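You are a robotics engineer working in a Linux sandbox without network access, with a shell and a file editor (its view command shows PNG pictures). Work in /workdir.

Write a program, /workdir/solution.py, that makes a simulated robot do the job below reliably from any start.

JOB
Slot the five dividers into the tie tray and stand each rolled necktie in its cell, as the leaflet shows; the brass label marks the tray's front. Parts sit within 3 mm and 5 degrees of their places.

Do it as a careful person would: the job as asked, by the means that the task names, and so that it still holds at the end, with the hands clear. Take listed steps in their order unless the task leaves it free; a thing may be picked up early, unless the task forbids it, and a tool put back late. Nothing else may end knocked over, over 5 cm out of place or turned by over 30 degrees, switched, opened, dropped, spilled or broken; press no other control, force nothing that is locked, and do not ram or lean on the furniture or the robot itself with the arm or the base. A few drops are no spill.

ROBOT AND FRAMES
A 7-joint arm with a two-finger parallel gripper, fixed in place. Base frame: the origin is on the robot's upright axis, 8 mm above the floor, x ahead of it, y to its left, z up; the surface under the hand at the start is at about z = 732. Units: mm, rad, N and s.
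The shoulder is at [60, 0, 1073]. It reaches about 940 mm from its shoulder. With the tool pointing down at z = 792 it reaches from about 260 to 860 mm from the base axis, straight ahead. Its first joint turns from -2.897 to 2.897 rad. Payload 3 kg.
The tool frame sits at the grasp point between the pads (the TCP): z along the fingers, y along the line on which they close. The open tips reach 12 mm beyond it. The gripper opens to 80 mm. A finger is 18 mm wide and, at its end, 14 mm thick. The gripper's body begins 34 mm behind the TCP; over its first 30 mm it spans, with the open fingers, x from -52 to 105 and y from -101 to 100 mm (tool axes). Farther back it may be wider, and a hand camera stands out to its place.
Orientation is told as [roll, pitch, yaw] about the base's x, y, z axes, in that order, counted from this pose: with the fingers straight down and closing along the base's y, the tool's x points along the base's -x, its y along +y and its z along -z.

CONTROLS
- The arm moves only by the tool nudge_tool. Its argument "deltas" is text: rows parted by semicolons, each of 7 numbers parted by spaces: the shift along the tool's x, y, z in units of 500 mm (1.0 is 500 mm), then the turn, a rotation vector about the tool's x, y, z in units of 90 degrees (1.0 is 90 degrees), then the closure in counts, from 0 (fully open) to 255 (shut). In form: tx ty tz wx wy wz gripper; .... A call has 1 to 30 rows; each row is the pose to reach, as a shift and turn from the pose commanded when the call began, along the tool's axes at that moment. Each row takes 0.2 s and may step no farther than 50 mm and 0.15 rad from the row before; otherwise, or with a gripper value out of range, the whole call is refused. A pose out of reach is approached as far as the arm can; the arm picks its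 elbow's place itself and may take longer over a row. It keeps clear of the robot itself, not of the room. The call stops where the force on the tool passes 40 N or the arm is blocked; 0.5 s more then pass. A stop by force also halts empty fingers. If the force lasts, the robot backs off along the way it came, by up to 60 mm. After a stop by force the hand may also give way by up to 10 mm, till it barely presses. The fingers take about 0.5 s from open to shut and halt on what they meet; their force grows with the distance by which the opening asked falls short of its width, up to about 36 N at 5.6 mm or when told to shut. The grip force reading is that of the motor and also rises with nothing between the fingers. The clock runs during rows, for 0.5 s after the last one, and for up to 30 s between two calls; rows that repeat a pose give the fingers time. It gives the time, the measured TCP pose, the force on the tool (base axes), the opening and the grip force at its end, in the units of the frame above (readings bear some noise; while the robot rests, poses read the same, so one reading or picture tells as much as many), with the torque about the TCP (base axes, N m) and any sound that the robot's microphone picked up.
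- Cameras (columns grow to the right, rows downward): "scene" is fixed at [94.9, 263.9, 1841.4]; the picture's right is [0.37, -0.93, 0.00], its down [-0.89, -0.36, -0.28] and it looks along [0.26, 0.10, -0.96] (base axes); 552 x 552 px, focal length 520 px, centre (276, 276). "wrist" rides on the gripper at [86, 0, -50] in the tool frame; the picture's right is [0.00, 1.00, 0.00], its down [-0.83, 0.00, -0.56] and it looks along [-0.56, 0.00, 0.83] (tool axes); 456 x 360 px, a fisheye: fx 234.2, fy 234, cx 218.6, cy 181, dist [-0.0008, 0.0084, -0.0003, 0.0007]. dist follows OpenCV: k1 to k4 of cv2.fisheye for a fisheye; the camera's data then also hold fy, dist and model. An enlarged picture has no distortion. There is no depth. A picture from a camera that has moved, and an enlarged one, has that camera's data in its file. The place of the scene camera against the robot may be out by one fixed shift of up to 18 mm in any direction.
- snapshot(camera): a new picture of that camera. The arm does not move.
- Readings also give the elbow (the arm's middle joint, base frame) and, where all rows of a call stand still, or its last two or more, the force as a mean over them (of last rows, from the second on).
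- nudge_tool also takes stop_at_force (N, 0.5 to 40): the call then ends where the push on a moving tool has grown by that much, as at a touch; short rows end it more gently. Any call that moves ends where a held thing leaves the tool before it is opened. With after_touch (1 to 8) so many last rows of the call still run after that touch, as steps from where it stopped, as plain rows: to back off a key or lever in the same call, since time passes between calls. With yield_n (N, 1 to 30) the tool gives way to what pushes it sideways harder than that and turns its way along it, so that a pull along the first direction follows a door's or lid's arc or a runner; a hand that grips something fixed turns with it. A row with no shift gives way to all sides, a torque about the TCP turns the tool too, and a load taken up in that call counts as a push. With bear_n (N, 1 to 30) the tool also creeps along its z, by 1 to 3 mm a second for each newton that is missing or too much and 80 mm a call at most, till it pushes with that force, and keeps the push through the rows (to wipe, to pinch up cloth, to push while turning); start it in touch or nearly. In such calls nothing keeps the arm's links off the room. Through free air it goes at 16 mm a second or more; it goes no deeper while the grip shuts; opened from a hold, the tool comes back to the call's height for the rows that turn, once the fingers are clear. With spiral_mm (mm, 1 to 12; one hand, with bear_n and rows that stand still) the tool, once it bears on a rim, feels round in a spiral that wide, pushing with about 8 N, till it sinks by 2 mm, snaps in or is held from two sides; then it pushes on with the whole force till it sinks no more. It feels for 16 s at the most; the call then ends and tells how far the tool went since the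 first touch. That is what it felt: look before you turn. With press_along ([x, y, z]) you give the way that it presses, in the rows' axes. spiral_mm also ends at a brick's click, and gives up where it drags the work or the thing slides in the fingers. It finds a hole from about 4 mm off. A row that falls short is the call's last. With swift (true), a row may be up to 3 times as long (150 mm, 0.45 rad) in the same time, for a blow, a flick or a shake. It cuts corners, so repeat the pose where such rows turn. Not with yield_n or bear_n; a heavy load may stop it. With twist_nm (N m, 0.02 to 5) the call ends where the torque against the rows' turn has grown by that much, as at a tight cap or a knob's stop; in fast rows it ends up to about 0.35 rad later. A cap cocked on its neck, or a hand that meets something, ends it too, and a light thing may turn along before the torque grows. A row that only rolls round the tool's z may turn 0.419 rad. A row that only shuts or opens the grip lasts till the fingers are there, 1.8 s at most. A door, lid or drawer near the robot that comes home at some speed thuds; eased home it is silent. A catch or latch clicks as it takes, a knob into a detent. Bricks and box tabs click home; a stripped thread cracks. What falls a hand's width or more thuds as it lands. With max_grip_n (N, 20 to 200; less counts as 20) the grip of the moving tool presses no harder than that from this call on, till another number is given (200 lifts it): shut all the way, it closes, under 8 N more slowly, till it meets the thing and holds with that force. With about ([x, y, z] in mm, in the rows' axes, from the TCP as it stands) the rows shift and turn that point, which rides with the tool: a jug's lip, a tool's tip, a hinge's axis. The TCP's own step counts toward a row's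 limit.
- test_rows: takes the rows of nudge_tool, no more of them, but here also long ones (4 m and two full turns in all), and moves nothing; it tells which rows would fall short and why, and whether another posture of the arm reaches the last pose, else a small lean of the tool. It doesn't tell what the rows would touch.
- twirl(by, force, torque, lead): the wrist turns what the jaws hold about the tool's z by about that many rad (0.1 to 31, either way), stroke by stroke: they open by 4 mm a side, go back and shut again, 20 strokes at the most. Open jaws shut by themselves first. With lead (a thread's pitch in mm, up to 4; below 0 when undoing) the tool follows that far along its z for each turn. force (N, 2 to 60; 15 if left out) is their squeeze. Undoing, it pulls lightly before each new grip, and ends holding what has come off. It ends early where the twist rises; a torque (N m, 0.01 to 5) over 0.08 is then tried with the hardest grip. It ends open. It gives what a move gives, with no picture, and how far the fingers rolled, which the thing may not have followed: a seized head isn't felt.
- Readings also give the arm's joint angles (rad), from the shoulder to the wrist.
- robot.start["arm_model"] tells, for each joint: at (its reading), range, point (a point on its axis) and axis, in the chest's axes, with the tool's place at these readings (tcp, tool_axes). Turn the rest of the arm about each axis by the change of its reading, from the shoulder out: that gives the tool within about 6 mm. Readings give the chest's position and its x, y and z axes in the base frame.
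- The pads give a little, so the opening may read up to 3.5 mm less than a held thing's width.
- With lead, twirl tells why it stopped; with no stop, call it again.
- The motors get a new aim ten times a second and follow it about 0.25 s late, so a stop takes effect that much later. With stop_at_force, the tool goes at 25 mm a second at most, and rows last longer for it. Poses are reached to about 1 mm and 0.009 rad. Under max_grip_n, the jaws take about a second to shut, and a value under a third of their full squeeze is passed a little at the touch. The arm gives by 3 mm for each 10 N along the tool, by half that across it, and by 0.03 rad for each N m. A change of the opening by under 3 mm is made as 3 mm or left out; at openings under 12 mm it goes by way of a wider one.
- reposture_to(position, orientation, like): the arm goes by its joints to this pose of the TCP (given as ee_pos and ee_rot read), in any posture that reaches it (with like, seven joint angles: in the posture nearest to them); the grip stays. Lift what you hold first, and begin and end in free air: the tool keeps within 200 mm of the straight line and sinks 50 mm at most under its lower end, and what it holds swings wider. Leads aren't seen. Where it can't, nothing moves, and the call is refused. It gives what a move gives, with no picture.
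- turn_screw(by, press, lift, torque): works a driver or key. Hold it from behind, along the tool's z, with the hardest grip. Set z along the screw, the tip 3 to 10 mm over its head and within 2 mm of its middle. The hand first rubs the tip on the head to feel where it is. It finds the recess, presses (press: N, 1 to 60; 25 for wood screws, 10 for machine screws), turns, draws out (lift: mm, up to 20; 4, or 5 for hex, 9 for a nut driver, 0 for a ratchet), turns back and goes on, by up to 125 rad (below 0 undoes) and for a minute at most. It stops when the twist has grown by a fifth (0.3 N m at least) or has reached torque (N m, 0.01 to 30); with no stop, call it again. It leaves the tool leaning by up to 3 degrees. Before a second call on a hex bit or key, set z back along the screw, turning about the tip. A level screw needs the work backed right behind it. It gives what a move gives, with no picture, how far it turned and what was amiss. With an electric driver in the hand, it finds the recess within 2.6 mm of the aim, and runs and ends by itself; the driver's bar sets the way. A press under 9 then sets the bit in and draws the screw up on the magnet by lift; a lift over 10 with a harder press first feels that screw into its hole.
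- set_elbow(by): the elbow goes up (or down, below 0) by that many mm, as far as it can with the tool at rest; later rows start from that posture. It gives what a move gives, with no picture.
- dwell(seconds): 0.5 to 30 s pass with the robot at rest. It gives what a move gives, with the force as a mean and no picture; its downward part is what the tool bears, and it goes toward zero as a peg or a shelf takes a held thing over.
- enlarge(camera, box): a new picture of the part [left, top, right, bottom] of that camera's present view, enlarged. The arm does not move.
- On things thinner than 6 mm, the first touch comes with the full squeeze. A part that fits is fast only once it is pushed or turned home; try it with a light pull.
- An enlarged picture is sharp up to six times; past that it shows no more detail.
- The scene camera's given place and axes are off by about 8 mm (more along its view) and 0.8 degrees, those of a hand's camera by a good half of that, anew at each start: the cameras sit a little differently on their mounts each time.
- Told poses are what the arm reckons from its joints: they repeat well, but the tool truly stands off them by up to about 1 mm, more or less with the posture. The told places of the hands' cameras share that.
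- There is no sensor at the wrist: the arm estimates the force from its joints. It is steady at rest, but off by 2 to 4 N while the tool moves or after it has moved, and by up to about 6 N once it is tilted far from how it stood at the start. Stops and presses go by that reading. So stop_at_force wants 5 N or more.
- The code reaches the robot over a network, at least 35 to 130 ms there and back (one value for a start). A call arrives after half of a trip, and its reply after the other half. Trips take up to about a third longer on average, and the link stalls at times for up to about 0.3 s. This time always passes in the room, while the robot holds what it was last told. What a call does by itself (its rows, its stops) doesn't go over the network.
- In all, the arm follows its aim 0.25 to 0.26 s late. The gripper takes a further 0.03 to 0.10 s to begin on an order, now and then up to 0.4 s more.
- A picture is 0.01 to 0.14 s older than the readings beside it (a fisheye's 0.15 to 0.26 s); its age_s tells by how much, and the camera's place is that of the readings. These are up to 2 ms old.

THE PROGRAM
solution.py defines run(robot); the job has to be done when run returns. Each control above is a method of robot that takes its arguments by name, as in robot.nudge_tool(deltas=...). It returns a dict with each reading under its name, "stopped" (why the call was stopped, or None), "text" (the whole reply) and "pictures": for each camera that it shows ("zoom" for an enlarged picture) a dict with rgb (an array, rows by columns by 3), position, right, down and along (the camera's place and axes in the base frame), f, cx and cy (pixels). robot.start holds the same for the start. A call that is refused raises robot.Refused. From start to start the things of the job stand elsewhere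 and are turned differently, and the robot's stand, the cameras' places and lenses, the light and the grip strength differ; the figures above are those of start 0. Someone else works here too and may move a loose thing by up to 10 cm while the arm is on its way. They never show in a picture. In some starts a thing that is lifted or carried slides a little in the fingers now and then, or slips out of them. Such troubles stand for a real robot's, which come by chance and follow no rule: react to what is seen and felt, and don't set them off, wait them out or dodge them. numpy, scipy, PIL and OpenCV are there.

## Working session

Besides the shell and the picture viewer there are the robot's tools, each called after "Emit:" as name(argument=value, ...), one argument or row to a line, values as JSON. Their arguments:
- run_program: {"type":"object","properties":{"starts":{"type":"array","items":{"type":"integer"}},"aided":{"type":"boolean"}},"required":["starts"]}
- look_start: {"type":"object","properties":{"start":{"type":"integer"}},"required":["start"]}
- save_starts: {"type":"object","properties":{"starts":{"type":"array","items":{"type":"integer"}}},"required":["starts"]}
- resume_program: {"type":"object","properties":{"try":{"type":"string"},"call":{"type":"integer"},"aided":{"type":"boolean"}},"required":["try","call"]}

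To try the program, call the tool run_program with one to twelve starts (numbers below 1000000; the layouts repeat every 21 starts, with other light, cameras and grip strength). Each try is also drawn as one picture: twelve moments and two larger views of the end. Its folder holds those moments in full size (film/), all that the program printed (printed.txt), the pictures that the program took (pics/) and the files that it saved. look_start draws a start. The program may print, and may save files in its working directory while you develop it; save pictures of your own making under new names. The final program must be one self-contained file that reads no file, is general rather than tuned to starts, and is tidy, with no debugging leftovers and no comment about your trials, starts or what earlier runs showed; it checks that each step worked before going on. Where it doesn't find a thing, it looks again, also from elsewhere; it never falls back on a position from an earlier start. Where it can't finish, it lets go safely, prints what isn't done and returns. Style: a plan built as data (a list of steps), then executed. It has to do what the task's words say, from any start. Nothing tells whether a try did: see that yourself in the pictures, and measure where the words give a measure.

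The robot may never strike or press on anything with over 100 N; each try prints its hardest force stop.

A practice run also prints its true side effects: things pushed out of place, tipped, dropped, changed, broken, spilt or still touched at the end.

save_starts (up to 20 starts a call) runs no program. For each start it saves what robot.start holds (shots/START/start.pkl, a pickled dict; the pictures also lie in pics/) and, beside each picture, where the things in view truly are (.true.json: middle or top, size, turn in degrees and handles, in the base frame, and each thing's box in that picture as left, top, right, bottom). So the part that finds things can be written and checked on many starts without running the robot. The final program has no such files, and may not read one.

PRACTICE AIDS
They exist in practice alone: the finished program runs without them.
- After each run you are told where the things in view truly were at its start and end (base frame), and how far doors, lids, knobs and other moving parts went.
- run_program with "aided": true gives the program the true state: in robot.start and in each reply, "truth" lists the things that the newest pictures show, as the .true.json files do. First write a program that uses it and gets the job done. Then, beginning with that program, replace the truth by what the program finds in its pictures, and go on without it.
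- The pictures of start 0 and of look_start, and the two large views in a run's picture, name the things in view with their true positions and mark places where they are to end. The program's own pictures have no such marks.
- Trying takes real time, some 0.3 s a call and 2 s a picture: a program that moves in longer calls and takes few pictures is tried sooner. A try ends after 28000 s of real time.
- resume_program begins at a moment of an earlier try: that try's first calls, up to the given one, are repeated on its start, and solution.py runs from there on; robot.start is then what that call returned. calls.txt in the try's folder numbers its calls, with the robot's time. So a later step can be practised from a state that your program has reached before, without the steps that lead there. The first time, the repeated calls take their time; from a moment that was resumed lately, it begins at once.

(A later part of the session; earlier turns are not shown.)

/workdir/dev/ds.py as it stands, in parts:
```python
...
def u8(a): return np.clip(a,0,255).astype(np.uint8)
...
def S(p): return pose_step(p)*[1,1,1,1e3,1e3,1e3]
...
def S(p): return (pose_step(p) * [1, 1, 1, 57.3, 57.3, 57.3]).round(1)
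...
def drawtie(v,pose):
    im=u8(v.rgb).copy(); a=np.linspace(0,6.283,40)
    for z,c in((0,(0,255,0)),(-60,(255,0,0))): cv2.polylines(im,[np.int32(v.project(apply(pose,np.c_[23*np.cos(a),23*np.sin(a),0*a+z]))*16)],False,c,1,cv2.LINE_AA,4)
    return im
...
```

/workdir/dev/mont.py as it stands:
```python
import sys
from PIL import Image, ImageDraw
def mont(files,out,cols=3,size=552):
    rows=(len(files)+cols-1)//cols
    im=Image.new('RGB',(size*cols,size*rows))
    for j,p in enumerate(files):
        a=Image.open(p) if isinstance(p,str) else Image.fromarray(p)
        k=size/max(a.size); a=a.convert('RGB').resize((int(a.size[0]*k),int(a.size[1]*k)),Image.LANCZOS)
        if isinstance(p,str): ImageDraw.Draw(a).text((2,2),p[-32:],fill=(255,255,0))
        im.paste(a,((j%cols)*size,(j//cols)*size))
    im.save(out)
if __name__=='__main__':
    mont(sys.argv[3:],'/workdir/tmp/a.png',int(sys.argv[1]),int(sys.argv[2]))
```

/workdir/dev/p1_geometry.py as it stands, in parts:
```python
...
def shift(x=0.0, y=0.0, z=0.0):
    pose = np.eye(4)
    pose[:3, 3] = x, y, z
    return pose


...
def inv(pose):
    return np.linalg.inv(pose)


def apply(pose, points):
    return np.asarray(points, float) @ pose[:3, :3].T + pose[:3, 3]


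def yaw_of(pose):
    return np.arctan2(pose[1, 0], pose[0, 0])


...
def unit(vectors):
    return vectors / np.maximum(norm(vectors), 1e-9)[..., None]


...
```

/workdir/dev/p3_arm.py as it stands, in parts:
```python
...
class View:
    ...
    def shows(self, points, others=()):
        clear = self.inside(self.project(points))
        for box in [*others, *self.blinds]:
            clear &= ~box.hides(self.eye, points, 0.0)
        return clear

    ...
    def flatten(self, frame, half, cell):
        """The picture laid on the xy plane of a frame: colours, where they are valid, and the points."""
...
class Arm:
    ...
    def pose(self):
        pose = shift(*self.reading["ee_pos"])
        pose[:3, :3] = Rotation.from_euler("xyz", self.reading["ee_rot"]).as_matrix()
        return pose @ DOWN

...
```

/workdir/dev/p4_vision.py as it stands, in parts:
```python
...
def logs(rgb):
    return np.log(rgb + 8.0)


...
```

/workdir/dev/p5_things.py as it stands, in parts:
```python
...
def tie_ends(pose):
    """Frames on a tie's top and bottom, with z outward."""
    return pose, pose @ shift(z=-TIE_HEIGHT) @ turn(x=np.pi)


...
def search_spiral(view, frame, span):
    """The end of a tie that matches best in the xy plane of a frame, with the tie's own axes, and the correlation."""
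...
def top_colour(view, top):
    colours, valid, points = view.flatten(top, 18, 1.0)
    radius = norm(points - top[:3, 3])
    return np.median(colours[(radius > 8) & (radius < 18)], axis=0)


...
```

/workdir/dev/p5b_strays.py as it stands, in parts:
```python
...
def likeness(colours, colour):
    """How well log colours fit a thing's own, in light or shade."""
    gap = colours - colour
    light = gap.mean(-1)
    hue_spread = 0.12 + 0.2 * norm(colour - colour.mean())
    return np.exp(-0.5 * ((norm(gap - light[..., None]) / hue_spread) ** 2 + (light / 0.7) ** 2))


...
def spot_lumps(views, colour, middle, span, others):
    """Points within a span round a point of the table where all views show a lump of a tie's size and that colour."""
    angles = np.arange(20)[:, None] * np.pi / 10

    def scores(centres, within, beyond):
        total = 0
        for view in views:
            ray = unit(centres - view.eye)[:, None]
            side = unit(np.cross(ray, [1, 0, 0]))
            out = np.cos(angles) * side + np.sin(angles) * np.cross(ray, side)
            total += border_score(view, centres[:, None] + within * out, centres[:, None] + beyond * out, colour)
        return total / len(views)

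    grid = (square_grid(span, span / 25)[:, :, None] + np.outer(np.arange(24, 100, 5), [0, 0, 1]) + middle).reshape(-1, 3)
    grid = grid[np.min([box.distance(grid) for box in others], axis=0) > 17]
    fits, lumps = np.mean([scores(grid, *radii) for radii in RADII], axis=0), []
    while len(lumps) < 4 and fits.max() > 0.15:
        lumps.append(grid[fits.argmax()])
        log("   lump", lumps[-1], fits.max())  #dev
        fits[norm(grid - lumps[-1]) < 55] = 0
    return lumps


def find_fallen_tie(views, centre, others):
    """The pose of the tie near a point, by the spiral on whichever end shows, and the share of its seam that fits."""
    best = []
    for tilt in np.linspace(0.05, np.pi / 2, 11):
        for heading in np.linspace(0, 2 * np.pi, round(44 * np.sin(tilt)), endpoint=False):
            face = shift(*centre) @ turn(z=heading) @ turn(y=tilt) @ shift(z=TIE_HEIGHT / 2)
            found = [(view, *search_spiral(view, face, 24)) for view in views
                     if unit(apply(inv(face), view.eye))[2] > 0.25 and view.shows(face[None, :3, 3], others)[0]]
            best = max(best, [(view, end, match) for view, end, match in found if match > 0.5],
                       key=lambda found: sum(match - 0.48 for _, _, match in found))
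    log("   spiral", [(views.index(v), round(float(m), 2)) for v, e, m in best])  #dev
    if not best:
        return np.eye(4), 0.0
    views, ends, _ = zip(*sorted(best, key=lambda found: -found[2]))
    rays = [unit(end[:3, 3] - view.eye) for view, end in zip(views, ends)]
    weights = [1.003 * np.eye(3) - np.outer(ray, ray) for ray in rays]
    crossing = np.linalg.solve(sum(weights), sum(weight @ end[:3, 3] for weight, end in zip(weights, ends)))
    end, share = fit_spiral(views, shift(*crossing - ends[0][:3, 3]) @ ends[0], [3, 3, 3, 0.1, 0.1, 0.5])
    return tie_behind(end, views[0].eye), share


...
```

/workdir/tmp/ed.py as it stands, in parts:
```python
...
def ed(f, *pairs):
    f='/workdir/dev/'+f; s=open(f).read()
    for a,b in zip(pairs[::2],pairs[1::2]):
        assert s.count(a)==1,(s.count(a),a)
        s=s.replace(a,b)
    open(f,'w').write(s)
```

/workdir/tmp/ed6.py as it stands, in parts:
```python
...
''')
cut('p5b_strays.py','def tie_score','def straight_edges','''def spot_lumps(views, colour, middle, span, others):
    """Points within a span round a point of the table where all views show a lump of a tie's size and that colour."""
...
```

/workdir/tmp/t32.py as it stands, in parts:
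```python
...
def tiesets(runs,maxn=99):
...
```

```bash
cd /workdir; cat dev/p5_things.py; cat tmp/t32.py; cat dev/cfg.py; cat dev/devtail.py; cat dev/ed.py dev/build.sh tmp/lg.sh
```

```text
# ---------------------------------------------------------------- the leaflet

LEAFLET_FACE = shift(z=133) @ turn(x=np.pi / 3)
LEAFLET = Box((-214, -154, -25), (214, 154, 2), LEAFLET_FACE)


def leaflet_probes():
    """Pairs of white paper and darker points: across the leaflet's border and its three dark drawings."""
    light, dark = [], []
    for x, y, half_x, half_y, way in ((0, 0, 213, 152, -1), (154, -88, 46, 36, 1), (52, -82, 30, 22, 1),
                                      (-154, 35, 34, 20, 1)):
        depth = way * (4 if half_x > 40 else 13)
        for share, side in itertools.product(np.linspace(-0.8, 0.8, 9 if way < 0 else 3), (-1, 1)):
            for probes, step in ((light, depth), (dark, -way * 6)):
                probes += [(x + share * half_x, y + side * (half_y + step), 0),
                           (x + side * (half_x + step), y + share * half_y, 0)]
    return apply(LEAFLET_FACE, light + dark)


def find_leaflet(view, guess, span, swing):
    image = 2 * logs(view.rgb).mean(2)
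    pixel = view.f / norm(guess[:3, 3] - view.eye)
    pose, _ = search_probes(view, 2 * blur(image, 6 * pixel), leaflet_probes(), guess,
                            (span, span, 0, swing), (10, 10, 1, 0.06))
    return search_probes(view, blur(image, 2 * pixel), leaflet_probes(), pose, (16, 16, 0, 0.06), (2, 2, 1, 0.015))


# ---------------------------------------------------------------- a divider's upper edge, seen from close by

def find_end(view, end, span, tone):
    """Moves a frame on the end of a divider's upper edge (x along the edge) to where that end is seen."""
    probes = [probe for out in (-0.6, 0.6) for mark in np.linspace(-1, 1, 8) for side in (-1, 1)
              for probe in ((6 + 4 * mark, side * (2 + out), 0), (-out, mark, 0), (-out, mark, 0), (-out, mark, 0))]
    image = blur(logs(view.rgb) @ tone, 0.4 * view.f / norm(end[:3, 3] - view.eye))
    return search_probes(view, image, probes, end, (span, 7, 0, 0), (0.25, 0.25, 1, 1), 2)


def edge_profile(view, spot, lower=0.0):
    """The pattern of edges across a divider's upper edge, supposing it lay lower than a frame on it."""
    eye = apply(inv(spot), view.eye)
    strip = np.stack(np.meshgrid(np.linspace(-3, 3, 25), np.linspace(-3.5, 3.5, 281), 0), -1)[:, :, 0]
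    colours = view.sample(view.project(apply(spot, strip - lower * eye / eye[2]))).mean(1)
    change = np.sqrt(norm(ndimage.gaussian_filter1d(logs(colours), 2, axis=0, order=1)))
    return unit(change - change.mean())


def divider_has_slid(before, after, spot):
    """Compares two pictures of a spot (in the tool frame) on a held divider, by how wide its edge looks."""
    depths = np.arange(-10, 16, 0.5)
    matches = np.dot([edge_profile(after, after.tool @ spot, depth) for depth in depths],
                     edge_profile(before, before.tool @ spot))
    log("  slid?", depths[matches.argmax()], matches.max())  #dev
    return abs(depths[matches.argmax()]) > 3 or matches.max() < 0.3


# ---------------------------------------------------------------- the ties (a tie's frame lies on its top)

PITCH = 5.56                                # of the roll's spiral, whose tail points along -x


def tie_ends(pose):
    """Frames on a tie's top and bottom, with z outward."""
    return pose, pose @ shift(z=-TIE_HEIGHT) @ turn(x=np.pi)


def seam_radius(angle):
    return 0.55 + PITCH * angle / (2 * np.pi)


def spiral_wave():
    """A wave whose crests follow the seam of a tie's top."""
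    grid = square_grid(18, 0.75)
    radius = norm(grid)
    wave = np.exp(2j * np.pi * (radius - seam_radius(np.arctan2(grid[..., 1], grid[..., 0]))) / PITCH)
    return (wave * (radius > 3) * (radius < 18.5)).astype(np.complex64)


WAVE = spiral_wave()


def shade_of(rgb):
    return np.log(rgb.max(-1) - 0.3 * rgb.min(-1) + 8).astype(np.float32)


def detail_of(view, frame, half):
    colours, valid, points = view.flatten(frame, half, 0.75)
    shade = shade_of(colours)
    return blur(np.clip(shade - blur(shade, 2.7), -0.15, 0.08) * valid, 1.0), points


def tie_has_slid(before, after, top):
    """Compares two pictures of a held tie's top (in the tool frame)."""
    one, other = (unit(detail_of(view, view.tool @ top, 14)[0].ravel()) for view in (before, after))
    log("  slid?", one @ other)  #dev
    return one @ other < 0.3


def search_spiral(view, frame, span):
    """The end of a tie that matches best in the xy plane of a frame, with the tie's own axes, and the correlation."""
    def correlate(image, pattern):
        return cv2.matchTemplate(image, np.ascontiguousarray(pattern), cv2.TM_CCORR)

    detail, points = detail_of(view, frame, span + 18)
    power = (np.maximum(correlate(detail ** 2, np.abs(WAVE)), 0) + 0.02) * np.abs(WAVE).sum() / 2
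    echoes = [1j * correlate(detail, wave.imag) - correlate(detail, wave.real) for wave in (WAVE, WAVE[::-1])] / np.sqrt(power)
    best = mirrored, row, column = np.unravel_index(np.abs(echoes).argmax(), echoes.shape)
    middle = points[row + len(WAVE) // 2, column + len(WAVE) // 2]
    return shift(*middle - frame[:3, 3]) @ frame @ turn(x=np.pi * mirrored) @ turn(z=np.angle(echoes[best])), abs(echoes[best])


def top_colour(view, top):
    colours, valid, points = view.flatten(top, 18, 1.0)
    radius = norm(points - top[:3, 3])
    return np.median(colours[(radius > 8) & (radius < 18)], axis=0)


def seam_points(angles, beyond=0.0):
    radii = seam_radius(angles) + beyond
    return np.stack([radii * np.cos(angles), radii * np.sin(angles), 0 * radii], -1)


def measure_seam(view, top, reach):
    """How far outward the seam is seen from where a tie top would have it."""
    angles = np.linspace(2.2 * np.pi, 6.9 * np.pi, 100)
    points = apply(top, seam_points(angles))
    along = unit(apply(top, seam_points(angles + 0.01)) - points)
    out = np.cross(along, top[:3, 2])
    offsets = np.linspace(-reach, reach, 49)
    probes = points[:, None] + offsets[:, None] * out[:, None]
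    colours = np.mean([view.sample(view.project(probes + side * along[:, None])) for side in (-0.4, 0, 0.4)], axis=0)
    dips = ndimage.gaussian_filter1d(shade_of(colours), 4, axis=1, order=2, mode="nearest", truncate=8)
    pixel = 1 / norm(view.project(points + out) - view.project(points))
    across = np.cross(along, points - view.eye)
    found = points, across / (across * out).sum(1, keepdims=True), offsets[dips.argmax(1)], np.hypot(0.3 * pixel, 0.08)
    return [part[view.shows(points)] for part in found]


def measure_tail(view, top):
    """The angle by which the tail's end lies ahead of where a tie top would have it, or None."""
    angles = np.linspace(-0.24, 0.24, 65)
    probes = apply(top, seam_points(7 * np.pi + angles, np.linspace(1.5, 3.9, 9)[:, None]))
    change = norm(ndimage.gaussian_filter1d(logs(view.sample(view.project(probes)).mean(0)), 1.5, axis=0, order=1))
    edges = ((change > max(0.022, 4 * np.median(change[:30]), 0.3 * change.max()))
             & (change == ndimage.maximum_filter1d(change, 9)))
    return angles[edges.argmax()] if edges.any() and view.shows(probes[:, 20:45]).all() else None


def fit_spiral(views, end, freedom):
    """Refines the frame on a tie's end; also gives the share of the seam that fits."""
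    return fit_pose(lambda guess, reach: [measure_seam(view, guess, reach) for view in views], end, freedom, [2.5, 2, 1.5, 1.5])


def tie_behind(end, eye):
    """The pose of the tie whose end is seen from there."""
    return end @ shift(z=TIE_HEIGHT * (apply(inv(end), eye)[2] < 0))


def spot_ties(view, level, others=()):
    """Points on a level where the picture shows a dark middle in an even disc."""
    middle = view.on_level(np.full(2, len(view.rgb) / 2), level)
    colours, valid, points = view.flatten(shift(*middle), 360, 1.5)
    image = logs(colours).astype(np.float32)
    radius = norm(square_grid(30, 1.5))
    ring = np.float32((radius > 8) & (radius < 18))
    mean = cv2.filter2D(image, -1, ring / ring.sum())
    spread = np.sqrt(np.maximum(cv2.filter2D(blur(image, 1) ** 2, -1, ring / ring.sum()) - mean ** 2, 0).mean(2))
    shade = shade_of(colours)
    dip = cv2.erode(blur(shade, 1.2), np.uint8((radius > 9) & (radius < 17))) - blur(shade, 1.2)
    scores = np.where(valid, dip - spread, -1)
    found = [points[row, column] for row, column in peaks(scores, 27, 25) if scores[row, column] > 0.08]
    return [point for point in found if view.shows(point[None], others)[0]]


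exec(open('/workdir/dev/ds.py').read())
def log(*a): pass
def tiesets(runs,maxn=99):
    for r in runs:
        seen=[]
        for k in pickle.load(open(r+'/data.pkl','rb')):
            if k[0]!='stray' or 'tie' not in k[1] or len(k)<10: continue
            name,colour,middle,span,others,frames,truth=k[1:8]
            i=[t.name for t in TIES].index(name); others=[globals()[t](-h,h,p) for t,h,p in others]
            T=[t for t in truth if 'neck' in t['name'] and min(b.distance(np.array([t['centre']]))[0] for b in others)>0]
            if not T: continue
            t=min(T,key=lambda t:norm(middle-t['centre']))
            if norm((middle-t['centre'])[:2])>span: continue
            key=(name,span>100)
            if seen.count(key)>=maxn: continue
            seen.append(key)
            yield r[5:],name,colour,middle,span,others,t,[unview(v) for v in k[8:]]
if __name__=='__main__':
  for r,name,colour,middle,span,others,t,views in tiesets(sorted(glob.glob('runs/02[45]_*')),2):
    out=[]
    for RADII in ([(21,43)],[(21,43),(25,34)],[(14,40),(20,44),(26,38)]):
        L=spot_lumps(views,colour,middle,span,others); d=[norm(l-t['centre']) for l in L]
        out.append(f"{np.argmin(d)}/{len(L)} {(L[np.argmin(d)]-t['centre']).round()}" if L else '-')
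    print(r,name[:6],round(span),t.get('tilt'),*out,sep=' | ')
FAULT.update(Tie=0.5, left=4, before=(15, 200)); ATTEMPTS = 3; SURVEY_STOPS_ = 0
_fs = Bench.spot_stray
def _lim(self, *a):
    STATE["n"] = STATE.get("n", 0) + 1
    if STATE["n"] > 24: raise SystemExit
    return _fs(self, *a)
Bench.spot_stray = _lim


import pickle, time
np.set_printoptions(precision=2, suppress=True, linewidth=200)
KEPT = []; STATE = {"truth": None, "calls": 0, "t0": time.time()}
def S(p): return (pose_step(p) * [1, 1, 1, 57.3, 57.3, 57.3]).round(1)
def log(*a):
    print(f"[{STATE['calls']}]", *[round(float(x), 2) if isinstance(x, (float, np.floating)) else x for x in a], file=open("log.txt", "a"))
def keep(*k):
    KEPT.append(tuple({a: b for a, b in x.__dict__.items() if a not in ("soft", "blurred")} | {"blinds": [(b.half, b.pose) for b in x.blinds], "rgb": x.rgb.astype(np.uint8), "call": STATE["calls"]} if isinstance(x, View) else x for x in k))
def truth(job, part, near=None):
    T = STATE["truth"]
    if not T: return None
    key = part if isinstance(part, str) else ("necktie" if "tie" in part.name else " ".join(part.name.split()[1:]))
    key = {"tie": "necktie"}.get(key, key)
    if near is None: near = job.pose_of(part)[:3, 3]
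    T = [t for t in T if key in t["name"]]
    return min(T, key=lambda t: norm(np.array(t["centre"]) - near)) if T else None
def off(job, part, pose):
    name = part if isinstance(part, str) else part.name
    mid = apply(pose, [0, -1, 19] if name == "tray" else [0, 0, -30] if "tie" in name else [0, 0, 16])
    t = truth(job, part, mid)
    if not t or norm(mid - t["centre"]) > 45: return "-"
    a = wrap(yaw_of(pose) - np.radians(t["yaw"]))
    if "divider" in name: a = wrap(2 * a) / 2
    return f"ERR{(mid - t['centre']).round(1)} {np.degrees(a):.1f} tilt {t.get('tilt')}"
FAULT = {"Divider": 0, "Tie": 0, "slide": 0, "left": 99, "way": (25, 420)}; RNG = np.random.default_rng()
def save_state(job):
    names = lambda d: {k.name: v for k, v in d.items()}
    d = {k: v for k, v in job.__dict__.items() if k not in ("arm", "rests", "tints", "last_seen", "grip_views", "known_table")}
    arm = {k: v for k, v in job.arm.__dict__.items() if k not in ("robot",)}
    arm["lens"] = dict(arm["lens"], rgb=np.zeros_like(arm["lens"]["rgb"])); arm["reading"] = {k: v for k, v in arm["reading"].items() if k not in ("pictures", "truth")}
    pickle.dump((d, arm, names(job.rests), names(job.tints), names(job.last_seen), job.known_table.points), open(f"state{STATE['calls']}.pkl", "wb"))
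def load_state(robot, blob):
    import base64, zlib
    d, arm, rests, tints, seen, points = pickle.loads(zlib.decompress(base64.b64decode(blob)))
    parts = {p.name: p for p in DIVIDERS + TIES}; back = lambda d: {parts[k]: v for k, v in d.items()}
    job = Job.__new__(Job); job.__dict__.update(d, rests=back(rests), tints=back(tints), last_seen=back(seen), grip_views=[], known_table=spatial.Delaunay(points))
    job.arm = Arm.__new__(Arm); job.arm.__dict__.update(arm, robot=robot); STATE["job"] = job
    return job
def maybe_slide(job):
    part = job.held; first = part not in STATE.setdefault("taken", set()); STATE["taken"].add(part)
    STATE["drop"] = RNG.uniform(*FAULT["way"]) if first and FAULT["left"] > 0 and RNG.random() < FAULT[type(part).__name__] else None
    if STATE["drop"] and part in TIES and FAULT.get("before"): STATE["drop"] = max(80, 78 + norm((job.arm.pose - job.frames["tray"] @ part.in_tray)[:2, 3]) - RNG.uniform(*FAULT["before"]))
    if first and RNG.random() < FAULT["slide"]:
        step = step_pose([RNG.uniform(-3, 3), 0, -RNG.uniform(1, 8), 0, RNG.uniform(-.06, .06), 0]); log("INJECT slide", S(step))
        job.arm.jaws(job.arm.width + 10); job.move(job.arm.aim @ step, pace=3); job.arm.jaws(0)
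class Spy:
    def __init__(self, robot): self.r = robot; self.start = robot.start; self.Refused = robot.Refused
    def __getattr__(self, name):
        def call(**k):
            dropped = False
            if name == "nudge_tool" and STATE.get("drop") and STATE["job"].held:
                rows = np.array([r.split() for r in k["deltas"].split(";")], float)
                way = np.cumsum(norm(np.diff(np.vstack([[0, 0, 0], rows[:, :3] * 500]), axis=0))); STATE["drop"], at = STATE["drop"] - way[-1], np.argmax(way > STATE["drop"])
                if STATE["drop"] <= 0:
                    rows = np.vstack([rows[:min(at + 2, 25)], np.tile(rows[min(at + 1, len(rows) - 1, 24)], (5, 1))]); rows[at:-3, 6] = round(255 * (1 - (STATE["job"].arm.width + 9) / 80))
                    k = {"deltas": "; ".join(" ".join(f"{v:.7f}" for v in r[:6]) + f" {int(r[6])}" for r in rows)}; dropped = True; STATE["drop"] = None; FAULT["left"] -= 1
            t = time.time(); out = getattr(self.r, name)(**k); STATE["calls"] += 1; STATE.setdefault("T", {}).setdefault(name, []).append(time.time() - t)
            if dropped: out["stopped"] = "INJECTED"
            if out.get("truth"): STATE["truth"] = out["truth"]
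            if out.get("stopped") or any(w in out["text"] for w in ("thud", "click", "sound")): log("!!", name, out.get("ee_pos"), out.get("ft_force"), str(out.get("stopped"))[:70], "thud" * ("thud" in out["text"]))
            return out
        return call
_run = run
def run(robot):
    try: _run(Spy(robot))
    finally:
        log("real", time.time() - STATE["t0"], "cpu", time.process_time(), {k: (len(v), round(sum(v))) for k, v in STATE["T"].items()})
        pickle.dump(KEPT, open("data.pkl", "wb"))
import sys
def ed(f, *pairs):
    f='/workdir/dev/'+f; s=open(f).read()
    for a,b in zip(pairs[::2],pairs[1::2]):
        assert s.count(a)==1,(s.count(a),a)
        s=s.replace(a,b)
    open(f,'w').write(s)
#!/bin/bash
# build.sh dev|final
cd /workdir
if [ "$1" = final ]; then cat dev/p[0-9]*.py | grep -v '#dev$' > solution.py; else cat dev/p[0-9]*.py dev/devtail.py $2 > solution.py; fi
python3 -m py_compile solution.py
#!/bin/bash
# lg.sh RUN from to
awk -v a=${2:-0} -v b=${3:-99999} '{n=substr($1,2)+0; if(n>=a&&n<=b) print}' /workdir/runs/$1/log.txt | grep -v -E "TINT|  tie |guess|no tie|sight tray|sight rack|elbow|notches|find |label|calib${4:+|$4}" | sed -E 's/ +/ /g' | cut -c1-170
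```

```bash
cd /workdir; cat dev/ds.py; ls runs | tail -15; python3 - <<'E'
import sys; sys.path.insert(0,'dev')
from ed import ed
ed('p5b_strays.py','for radii in RADII]','for radii in ((14, 40), (20, 44), (26, 38))]')
E
cat > tmp/t33.py <<'E'
exec(open('/workdir/tmp/t32.py').read().split("if __name__")[0])
import time
def log(*a): print('   ',*a) if 'spiral' in a[0] else None
for r,name,colour,middle,span,others,t,views in tiesets(sorted(glob.glob('runs/02[0-5]_*')),2):
    if span>100: continue
    L=spot_lumps(views,colour,middle,span,others)
    if not L: print(r,name,'no lump'); continue
    t0=time.time(); pose,share=find_fallen_tie(views,L[0],others)
    mid=apply(pose,[0,0,-30])
    print(r,name[:6],'true tilt',t.get('tilt'),'yaw',t['yaw'],'| lump',(L[0]-t['centre']).round(),'| err',(mid-t['centre']).round(1),'tilt %.0f'%np.degrees(np.arccos(pose[2,2])),'yaw %.0f'%np.degrees(yaw_of(pose)),'share %.2f'%share,'t %.1f'%(time.time()-t0))
E
python3 tmp/t33.py
```

```text
import glob,pickle,sys,time
sys.path.insert(0,'/workdir/dev')
from mont import mont
for _f in sorted(glob.glob('/workdir/dev/p[0-9]*.py')): exec(compile(open(_f).read(),_f,'exec'))
FILES=sorted(['/workdir/runs/008_start105/data.pkl']+glob.glob('/workdir/runs/009*/data.pkl')+glob.glob('/workdir/runs/010*/data.pkl'),key=lambda f:f.split('start')[1])
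def load(f):
    d=pickle.load(open(f,'rb')); d['id']=int(f.split('start')[1].split('/')[0])
    d['V']={k:[View(p,np.eye(4),p['tool'],[] if p['tool'] is None else [b.at(p['tool']) for b in hand_boxes(p['width'])[:5]]) for p in v] for k,v in d['views'].items()}
    t=d['truth'][0]; d['z']=t['foot_top_z'][0]
    d['tray']=shift(*t['centre'][:2],d['z'])@turn(z=np.radians(t['yaw']))
    dv=[t for t in d['truth'] if 'divider' in t['name']]
    d['rack']=shift(*np.mean([t['centre'][:2] for t in dv],0),d['z'])@turn(z=np.radians(dv[0]['yaw']))
    return d
def u8(a): return np.clip(a,0,255).astype(np.uint8)
np.set_printoptions(precision=2,suppress=True,linewidth=200)
def draw(view,boxes,others=(),tone=None,reach=1.5,k=2,spacing=4.):
    im=cv2.resize(u8(view.rgb),None,fx=k,fy=k,interpolation=cv2.INTER_CUBIC)
    p,o,d,n=measure_outline(view,boxes,others,reach,tone,spacing)
    for q,e,s in zip((view.project(p)+.5)*k-.5,d,n):
        cv2.circle(im,tuple(int(x*16) for x in q),20,(0,255,0) if abs(e)<.3+2*s else (255,0,0),-1,cv2.LINE_AA,4)
    return im
def cal(d):
    tray,corr,m=calibrate(d['V']['tray'],d['tray'])
    for k,vs in d['V'].items():
        for v in vs:
            if v.tool is not None: v.pose=v.told@corr
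    d['fit']=tray; d['corr']=corr; return m
def loadc(f):
    if isinstance(f,int): f=[g for g in FILES if f'start{f}/' in g][0]
    d=load(f); d['fit'],d['corr']=pickle.load(open('/workdir/dev/cal.pkl','rb'))[d['id']]
    for vs in d['V'].values():
        for v in vs:
            if v.tool is not None: v.pose=v.told@d['corr']
    return d
def unview(x):
    if not(isinstance(x,dict) and 'rgb' in x): return x
    v=View.__new__(View); v.__dict__.update(x,blurred={}); v.rgb=v.rgb.astype(np.float32); v.blinds=[Box(-h,h,p) for h,p in x['blinds']]; return v
def kept(f): return [tuple(unview(x) for x in k) for k in pickle.load(open(f,'rb'))]
def S(p): return pose_step(p)*[1,1,1,1e3,1e3,1e3]
def mosaic(views,frame,half,cell):
    acc=0;w=0
    for v in views:
        im,ok,_=v.flatten(frame,half,cell); acc=acc+im*ok[...,None]; w=w+ok[...,None]
    return acc/np.maximum(w,1)
def log(*a): print(*a)
def keep(*a): pass
def S(p): return (pose_step(p) * [1, 1, 1, 57.3, 57.3, 57.3]).round(1)
def job_of(f):
    d, arm, rests, tints, seen, points = pickle.load(open(f,'rb'))
    parts = {p.name: p for p in DIVIDERS + TIES}; back = lambda d: {parts[k]: v for k, v in d.items()}
    job = Job.__new__(Job); job.__dict__.update(d, rests=back(rests), tints=back(tints), last_seen=back(seen), grip_views=[], known_table=spatial.Delaunay(points))
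    job.arm = Arm.__new__(Arm); job.arm.__dict__.update(arm)
    return job
def P(s): return step_pose(np.array(s,float)/[1,1,1,57.3,57.3,57.3])
def drawtie(v,pose):
    im=u8(v.rgb).copy(); a=np.linspace(0,6.283,40)
    for z,c in((0,(0,255,0)),(-60,(255,0,0))): cv2.polylines(im,[np.int32(v.project(apply(pose,np.c_[23*np.cos(a),23*np.sin(a),0*a+z]))*16)],False,c,1,cv2.LINE_AA,4)
    return im
def pics_of(r):
    return dict(zip([int(l.split()[0]) for l in open(r+'/calls.txt') if 'enlarge' in l],sorted([f[:-4] for f in glob.glob(r+'/pics/*_zoom.png')],key=lambda f:int(f.split('/')[-1].split('_')[0]))))
023_start17
023_start19
023_start20
024_start14
024_start19
024_start203
024_start224
024_start4
024_start7
024_start8
024_start9
025_start2
025_start203
025_start224
025_start4
       spiral []
024_start203 grey t true tilt 0 yaw -53.0 | lump [-54.   1.   3.] | err [-680. -368. -791.] tilt 0 yaw 0 share 0.00 t 8.0
       spiral []
024_start203 grey t true tilt 0 yaw -53.0 | lump [-39.  -2.  -7.] | err [-680. -368. -791.] tilt 0 yaw 0 share 0.00 t 7.9
       spiral [(0, 0.79), (1, 0.77), (2, 0.76), (3, 0.78), (4, 0.76)]
024_start203 teal t true tilt 0 yaw -51.0 | lump [-2.  1. 17.] | err [-0.2  1.5 -1.5] tilt 0 yaw -55 share 0.94 t 7.5
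       spiral [(0, 0.81), (1, 0.74), (2, 0.79), (3, 0.83), (4, 0.79)]
024_start203 purple true tilt 0 yaw -26.0 | lump [ 0.  3. 12.] | err [ 0.2  1.  -1.2] tilt 0 yaw -28 share 0.99 t 7.4
       spiral [(0, 0.83), (1, 0.78), (2, 0.81), (3, 0.79), (4, 0.75)]
024_start203 teal t true tilt 0 yaw -51.0 | lump [ 2.  3. 12.] | err [ 0.   1.5 -0.9] tilt 1 yaw -54 share 0.96 t 7.0
       spiral [(0, 0.79), (1, 0.78), (2, 0.79), (3, 0.82), (4, 0.77)]
024_start203 purple true tilt 0 yaw -26.0 | lump [ 1.  1. 12.] | err [ 0.3  1.  -1.1] tilt 0 yaw -29 share 0.90 t 7.4
       spiral [(0, 0.74), (1, 0.78), (2, 0.84), (3, 0.86)]
024_start7 red ti true tilt 0 yaw 102.0 | lump [-1. -1. 14.] | err [-0.8 -0.3 -0.4] tilt 0 yaw 98 share 0.94 t 5.9
       spiral [(0, 0.77), (1, 0.81), (2, 0.81), (3, 0.85)]
024_start7 red ti true tilt 0 yaw 105.0 | lump [1. 2. 9.] | err [-0.1 -0.2 -0.6] tilt 1 yaw 101 share 0.98 t 6.1
       spiral [(0, 0.82), (1, 0.78), (2, 0.78), (3, 0.82), (4, 0.83)]
024_start7 white  true tilt 0 yaw 125.0 | lump [-3. -0. 14.] | err [-0.7 -0.4 -0.8] tilt 1 yaw 118 share 0.99 t 8.0
       spiral [(0, 0.84), (1, 0.78), (2, 0.8), (3, 0.82), (4, 0.82)]
025_start2 red ti true tilt 0 yaw 11.0 | lump [ 0. -0. 13.] | err [-0.1 -1.2 -0.8] tilt 0 yaw 6 share 0.87 t 7.5
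       spiral [(0, 0.83), (1, 0.74), (2, 0.79), (3, 0.79), (4, 0.74)]
025_start2 blue t true tilt 0 yaw -57.0 | lump [ 1. -3. 10.] | err [-0.4 -1.9 -2. ] tilt 0 yaw -62 share 0.88 t 6.9
       spiral [(0, 0.73), (1, 0.75), (2, 0.78), (3, 0.78), (4, 0.7)]
025_start2 white  true tilt 0 yaw -93.0 | lump [-1. -1. 18.] | err [ 0.3 -1.3 -1.3] tilt 1 yaw -101 share 1.00 t 6.9
       spiral [(0, 0.53), (2, 0.63), (3, 0.65)]
025_start203 green  true tilt 53 yaw -131.0 | lump [  0.  -4. -10.] | err [0.7 1.2 0.1] tilt 53 yaw -137 share 0.87 t 6.8
       spiral [(0, 0.79), (1, 0.78), (3, 0.65), (4, 0.8)]
025_start203 white  true tilt 134 yaw -121.0 | lump [-2.  4.  0.] | err [0.  0.6 0.5] tilt 134 yaw -102 share 0.93 t 6.7
       spiral [(2, 0.67)]
025_start203 grey t true tilt 59 yaw -39.0 | lump [ 3. -0. -6.] | err [  9.9 -28.6 -30. ] tilt 62 yaw -55 share 0.86 t 7.0
       spiral [(0, 0.79), (1, 0.76), (2, 0.77), (3, 0.79), (4, 0.74)]
025_start224 orange true tilt 0 yaw -63.0 | lump [ 0.  2. 13.] | err [-0.8  0.2 -0.8] tilt 0 yaw -69 share 1.00 t 6.9
       spiral [(0, 0.54), (1, 0.76), (4, 0.52)]
025_start4 green  true tilt 51 yaw -107.0 | lump [ 2.  5. -6.] | err [ 0.2 -0.4 -0.7] tilt 52 yaw -114 share 0.85 t 7.2
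       spiral [(2, 0.52)]
025_start4 purple true tilt 90 yaw -62.0 | lump [-2.  3. -2.] | err [ 0.3  1.7 -1.8] tilt 90 yaw -62 share 0.82 t 7.1
       spiral [(2, 0.56)]
025_start4 purple true tilt 90 yaw -62.0 | lump [-3.  1. -2.] | err [-0.6  1.6 -0.4] tilt 92 yaw -65 share 0.81 t 7.3
```

```bash
cd /workdir; cat > tmp/t34.py <<'E'
exec(open('/workdir/tmp/t32.py').read().split("if __name__")[0])
def log(*a): print('   ',*a)
ims=[]
for r,name,colour,middle,span,others,t,views in tiesets(['runs/025_start203','runs/024_start203'],1):
    if span>100 or 'grey' not in name: continue
    L=spot_lumps(views,colour,middle,span,others)
    pose,share=find_fallen_tie(views,L[0],others); print(S(pose),t)
    ims+=[drawtie(v,pose if share else shift(*t['centre'])@shift(z=30)) for v in views]
ims=[cv2.resize(i,(330,330)) for i in ims]
from PIL import Image
Image.fromarray(np.vstack([np.hstack(ims[i:i+5]) for i in range(0,len(ims)-4,5)])).save('tmp/a.png')
E
python3 tmp/t34.py; cat dev/p4_vision.py | sed -n 1,110p
```

```text
       lump [552.76 294.83 810.12] 0.74602246
       lump [581.88 252.27 790.12] 0.16379456
       lump [523.64 337.39 830.12] 0.1593386
       lump [606.52 353.07 795.12] 0.15370072
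       spiral [(2, 0.67)]
[535.3 256.8 800.2  42.6 -46.5 -37.9] {'name': 'rolled necktie', 'centre': [550.0, 295.0, 816.0], 'size': [50.0, 50.0, 60.0], 'yaw': -39.0, 'tilt': 59, 'foot_top_z': [777.0, 855.0]}
       lump [626.49 368.74 764.  ] 0.36022863
       lump [686.97 377.7  754.  ] 0.3370472
       lump [671.29 323.94 754.  ] 0.33423796
       lump [639.93 328.42 799.  ] 0.2603833
       spiral []
[0. 0. 0. 0. 0. 0.] {'name': 'rolled necktie', 'centre': [680.0, 368.0, 761.0], 'size': [50.0, 50.0, 60.0], 'yaw': -53.0, 'tilt': 0, 'foot_top_z': [731.0, 791.0]}
# ---------------------------------------------------------------- fitting outlines to pictures

def logs(rgb):
    return np.log(rgb + 8.0)


def outline(boxes, eye, spacing):
    """Points on the boxes' outlines, with the direction along and the direction outward."""
    points, along, out = [], [], []
    for box in boxes:
        local, axes = apply(inv(box.pose), eye), box.pose[:3, :3].T
        for i, one, other in itertools.product(range(3), (-1, 1), (-1, 1)):
            j, k = (i + 1) % 3, (i + 2) % 3
            if (one * local[j] > box.half[j]) == (other * local[k] > box.half[k]) or box.half[i] < 1.5:
                continue
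            count = max(int(2 * box.half[i] / spacing), 2)
            marks = np.linspace(-1, 1, count) * (box.half[i] - min(3, 0.65 * box.half[i]))
            edge = (box.pose[:3, 3] + one * box.half[j] * axes[j] + other * box.half[k] * axes[k]
                    + marks[:, None] * axes[i])
            normal = unit(np.cross(axes[i], edge[0] - eye))
            points.append(edge)
            along += [axes[i]] * count
            out += [normal * np.sign(normal @ (one * axes[j] + other * axes[k]))] * count
    return np.concatenate(points), np.array(along), np.array(out)


def visible_outline(view, boxes, others, reach, spacing):
    points, along, out = outline(boxes, view.eye, spacing)
    clear = view.inside(view.project(points + reach * out)) & view.inside(view.project(points - reach * out))
    behind = view.eye + 8 * (points + 1.5 * out - view.eye)
    for box in boxes:
        clear &= ~box.hides(view.eye, behind, 0.3)
    for box in [*others, *view.blinds]:
        clear &= ~box.hides(view.eye, behind, 2.5)
    return points[clear], along[clear], out[clear]


def search_probes(view, image, probes, pose, spans, strides, groups=1):
    """Tries a grid of shifts and turns about z for the most contrast between the two halves of the probes.

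    In a colour image any difference counts. Of probes that are dealt out to several groups, the weakest group counts.
    """
    *lines, yaws = [np.arange(-round(span / stride), round(span / stride) + 1) * stride
                    for span, stride in zip(spans, strides)]
    moves = np.array(list(itertools.product(*lines)))
    best = -np.inf, pose
    for yaw in yaws:
        pixels = view.project(apply(pose @ turn(z=yaw), probes) + (moves @ pose[:3, :3].T)[:, None])
        contrast = np.subtract(*np.split(view.sample(pixels, image), 2, axis=1))
        contrast = np.tanh(1.3 * contrast if image.ndim == 2 else 3 * norm(contrast))
        contrast *= np.logical_and(*np.split(view.inside(pixels), 2, axis=1))
        scores = contrast.reshape(len(moves), -1, groups).mean(1).min(1)
        if scores.max() > best[0]:
            best = scores.max(), pose @ shift(*moves[scores.argmax()]) @ turn(z=yaw)
    return best[1], best[0]


def search_outline(view, shape, pose, spans, strides, tone, others=()):
    depth = 0.75 + 0.55 * strides[0]
    points, _, out = visible_outline(view, placed(shape, pose), others, depth, 9.0)
    if len(points) < 12:
        return pose, 0.0
    probes = apply(inv(pose), np.concatenate([points - depth * out, points + depth * out]))
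    return search_probes(view, view.soft if tone is None else view.soft @ np.float32(tone), probes, pose, spans, strides)


def measure_outline(view, boxes, others, reach, tone, spacing):
    """How far outward each clearly visible outline point is seen, and how sure that is."""
    points, along, out = visible_outline(view, boxes, others, reach, spacing)
    if not len(points):
        return points, out, np.zeros(0), np.zeros(0)
    pixel = 1 / norm(view.project(points + out) - view.project(points))
    stride = np.maximum(reach, 3 * pixel) / 16
    probes = points[:, None] + (np.arange(-20, 21) * stride[:, None])[..., None] * out[:, None]
    colours = np.mean([view.sample(view.project(probes + side * along[:, None]))
                       for side in (-0.6, -0.3, 0, 0.3, 0.6)], axis=0)
    slope = ndimage.gaussian_filter1d(colours, 1.3, axis=1, order=1) / (colours.mean(1, keepdims=True) + 8)
    strength = (norm(slope) + np.abs(slope @ WARM) if tone is None else -slope @ tone)
    strength *= np.maximum(1, 0.7 * pixel / stride)[:, None]
    rows = np.arange(len(points))
    best = 4 + np.argmax(strength[:, 4:-4] * np.exp(-0.5 * np.linspace(-1, 1, 33) ** 2), axis=1)
    best += np.argmax([strength[rows, best + k] for k in range(-2, 3)], axis=0) - 2
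    before, peak, after = (strength[rows, best + k] for k in (-1, 0, 1))
    fine = np.clip(0.5 * (after - before) / np.maximum(2 * peak - before - after, 1e-6), -1, 1)
    return points, out, np.where(peak > 0.04, (best - 20 + fine) * stride, 99.0), np.hypot(0.4 * pixel, 0.04)


def leverage(frame, points, out):
    """How a small step of the frame moves outline points outward."""
    axes = frame[:3, :3]
    return np.hstack([out @ axes, np.cross(points - frame[:3, 3], out) @ axes])


def fit_pose(measure, pose, freedom, reaches):
    """The pose that agrees best with measured offsets, and the share of them that it explains."""
    prior = np.diag(1 / np.maximum(freedom, 1e-6) ** 2)
    total = np.zeros(6)
    for reach in reaches:
        points, out, offset, noise = (np.concatenate(part) for part in zip(*measure(pose, reach)))
        if len(points) < 12:
            return pose, 0.0
        slope, step = leverage(pose, points, out), np.zeros(6)
        for scale in (1, 0.6, 0.35, 0.25, 0.25):
            width = np.maximum(scale * reach, 2 * noise)
            weight = 1 / (noise * (1 + ((offset - slope @ step) / width) ** 2)) ** 2
            step = np.linalg.solve(slope.T @ (slope * weight[:, None]) + prior,
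                                   slope.T @ (weight * offset) - prior @ total)
        pose, total = pose @ step_pose(step), total + step
    return pose, np.mean(np.abs(offset - slope @ step) < 0.3 + 2 * noise)
```

View /workdir/tmp/a.png

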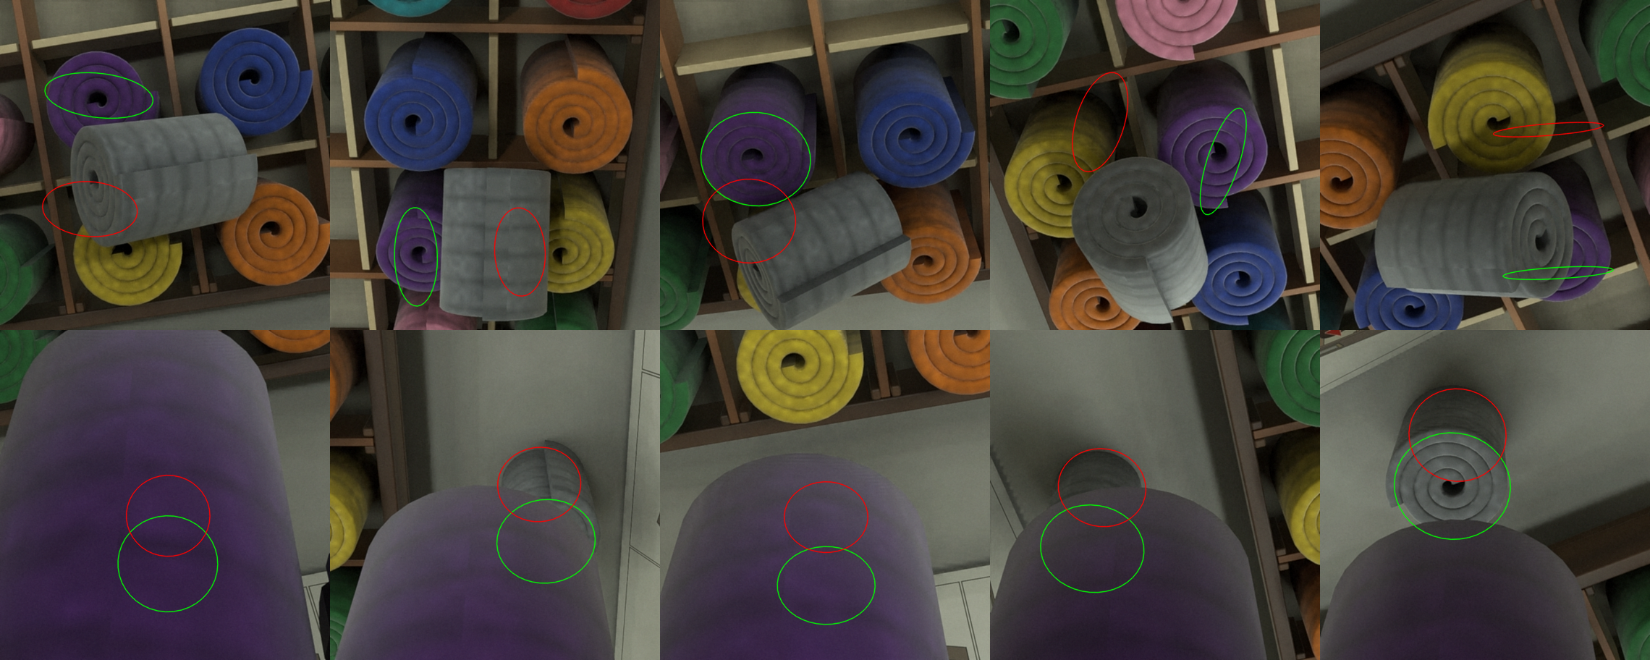

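```bash
cd /workdir; python3 - <<'E'
import sys; sys.path.insert(0,'dev')
from ed import ed
ed('p5b_strays.py','''def find_fallen_tie(views, centre, others):''','''def find_fallen_tie(views, centre, colour, others):''',
'''            best = max(best, [(view, end, match) for view, end, match in found if match > 0.5],
                       key=lambda found: sum(match - 0.48 for _, _, match in found))''',
'''            found = [(view, end, match) for view, end, match in found if match > 0.5
                     and view.shows(end[None, :3, 3], others)[0] and likeness(logs(top_colour(view, end)), colour) > 0.2]
            best = max(best, found, key=lambda found: sum(match - 0.48 for _, _, match in found))''')
E
sed -i 's/find_fallen_tie(views,L\[0\],others)/find_fallen_tie(views,L[0],colour,others)/' tmp/t33.py tmp/t34.py; python3 tmp/t33.py | grep -v "tilt 0 yaw" | tail -14
```

```text
       spiral [(0, 0.73), (1, 0.75), (2, 0.78), (3, 0.78), (4, 0.7)]
       spiral [(0, 0.53), (2, 0.63), (3, 0.65)]
025_start203 green  true tilt 53 yaw -131.0 | lump [  0.  -4. -10.] | err [0.7 1.2 0.1] tilt 53 yaw -137 share 0.87 t 7.7
       spiral [(0, 0.79), (1, 0.78), (3, 0.65), (4, 0.8)]
025_start203 white  true tilt 134 yaw -121.0 | lump [-2.  4.  0.] | err [0.  0.6 0.5] tilt 134 yaw -102 share 0.93 t 8.1
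       spiral [(4, 0.53)]
025_start203 grey t true tilt 59 yaw -39.0 | lump [ 3. -0. -6.] | err [ 0.5  2.1 -1. ] tilt 122 yaw -128 share 0.63 t 7.7
       spiral [(0, 0.79), (1, 0.76), (2, 0.77), (3, 0.79), (4, 0.74)]
       spiral [(0, 0.54), (1, 0.76), (4, 0.52)]
025_start4 green  true tilt 51 yaw -107.0 | lump [ 2.  5. -6.] | err [ 0.2 -0.4 -0.7] tilt 52 yaw -114 share 0.85 t 7.7
       spiral [(2, 0.52)]
025_start4 purple true tilt 90 yaw -62.0 | lump [-2.  3. -2.] | err [ 0.3  1.7 -1.8] tilt 90 yaw -62 share 0.82 t 7.6
       spiral [(2, 0.56)]
025_start4 purple true tilt 90 yaw -62.0 | lump [-3.  1. -2.] | err [-0.6  1.6 -0.4] tilt 92 yaw -65 share 0.81 t 7.1
```

```bash
cd /workdir; cat > tmp/t35.py <<'E'
exec(open('/workdir/tmp/t32.py').read().split("if __name__")[0])
ims=[]
for r,name,colour,middle,span,others,t,views in tiesets(['runs/025_start203','runs/025_start4'],1):
    if span>100 or not t.get('tilt') or 'white' in name: continue
    L=spot_lumps(views,colour,middle,span,others)
    pose,share=find_fallen_tie(views,L[0],colour,others)
    row=[]
    for v in views:
        face=max(tie_ends(pose),key=lambda e:apply(inv(e),v.eye)[2])
        e,m=search_spiral(v,face,5)
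        print(name,round(unit(apply(inv(face),v.eye))[2],2),round(m,2),S(inv(face)@e),round(likeness(logs(top_colour(v,e)),colour),2))
        row.append(u8(v.flatten(face,28,.2)[0]*1.5))
    ims.append(np.hstack(row))
from PIL import Image
Image.fromarray(np.vstack(ims)).save('tmp/a.png')
E
python3 tmp/t35.py
```

```text
green tie 0.57 0.61 [ 0.8 -0.7 -0.  -0.  -0.   2.9] 0.68
green tie 0.36 0.63 [ 0.7  0.  -0.  -0.  -0.   3.5] 0.42
green tie 0.89 0.67 [-0.8 -0.7 -0.  -0.  -0.   4.6] 0.99
green tie 0.66 0.7 [ 0.  -0.7 -0.  -0.  -0.   1.2] 0.77
green tie 0.16 0.39 [-1.5  0.  -0.  -0.  -0.  -1.3] 0.22
grey tie 0.39 0.41 [   3.     0.     0.    93.7 -153.7    0. ] 0.91
grey tie -0.07 0.16 [  3.8   4.5  -0.  177.1  32.5  -0. ] 0.6
grey tie 0.2 0.28 [  3.8   0.8   0.  -23.7 178.4  -0. ] 0.83
grey tie 0.86 0.4 [ 2.2 -2.2  0.   0.  -0.  90.9] 0.83
grey tie 0.58 0.49 [  0.8  -0.8   0.  179.8   9.    0. ] 0.9
green tie 0.58 0.66 [-0.  -0.   0.   0.  -0.   5.1] 0.71
green tie 0.9 0.76 [ 0.7  0.7  0.   0.  -0.   9. ] 0.95
green tie 0.42 0.63 [-0.   0.7  0.   0.   0.   5. ] 0.5
green tie 0.07 0.26 [ -2.3  -5.3  -0.    0.   -0.  172.8] 0.18
green tie 0.44 0.61 [-0.  -0.8  0.   0.  -0.   3.3] 0.52
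purple tie -0.08 0.15 [   5.2    5.3    0.    -0.     0.  -105.2] 0.96
purple tie -0.0 0.19 [  -1.5   -5.2    0.    -0.    -0.  -121. ] 0.9
purple tie 0.43 0.61 [ -0.7   0.    0.  179.9  -6.6   0. ] 0.28
purple tie -0.08 0.18 [ -0.8   5.3   0.   -0.   -0.  173.1] 0.58
purple tie 0.36 0.6 [-3.8 -3.   0.  -0.  -0.  42.6] 0.27
```

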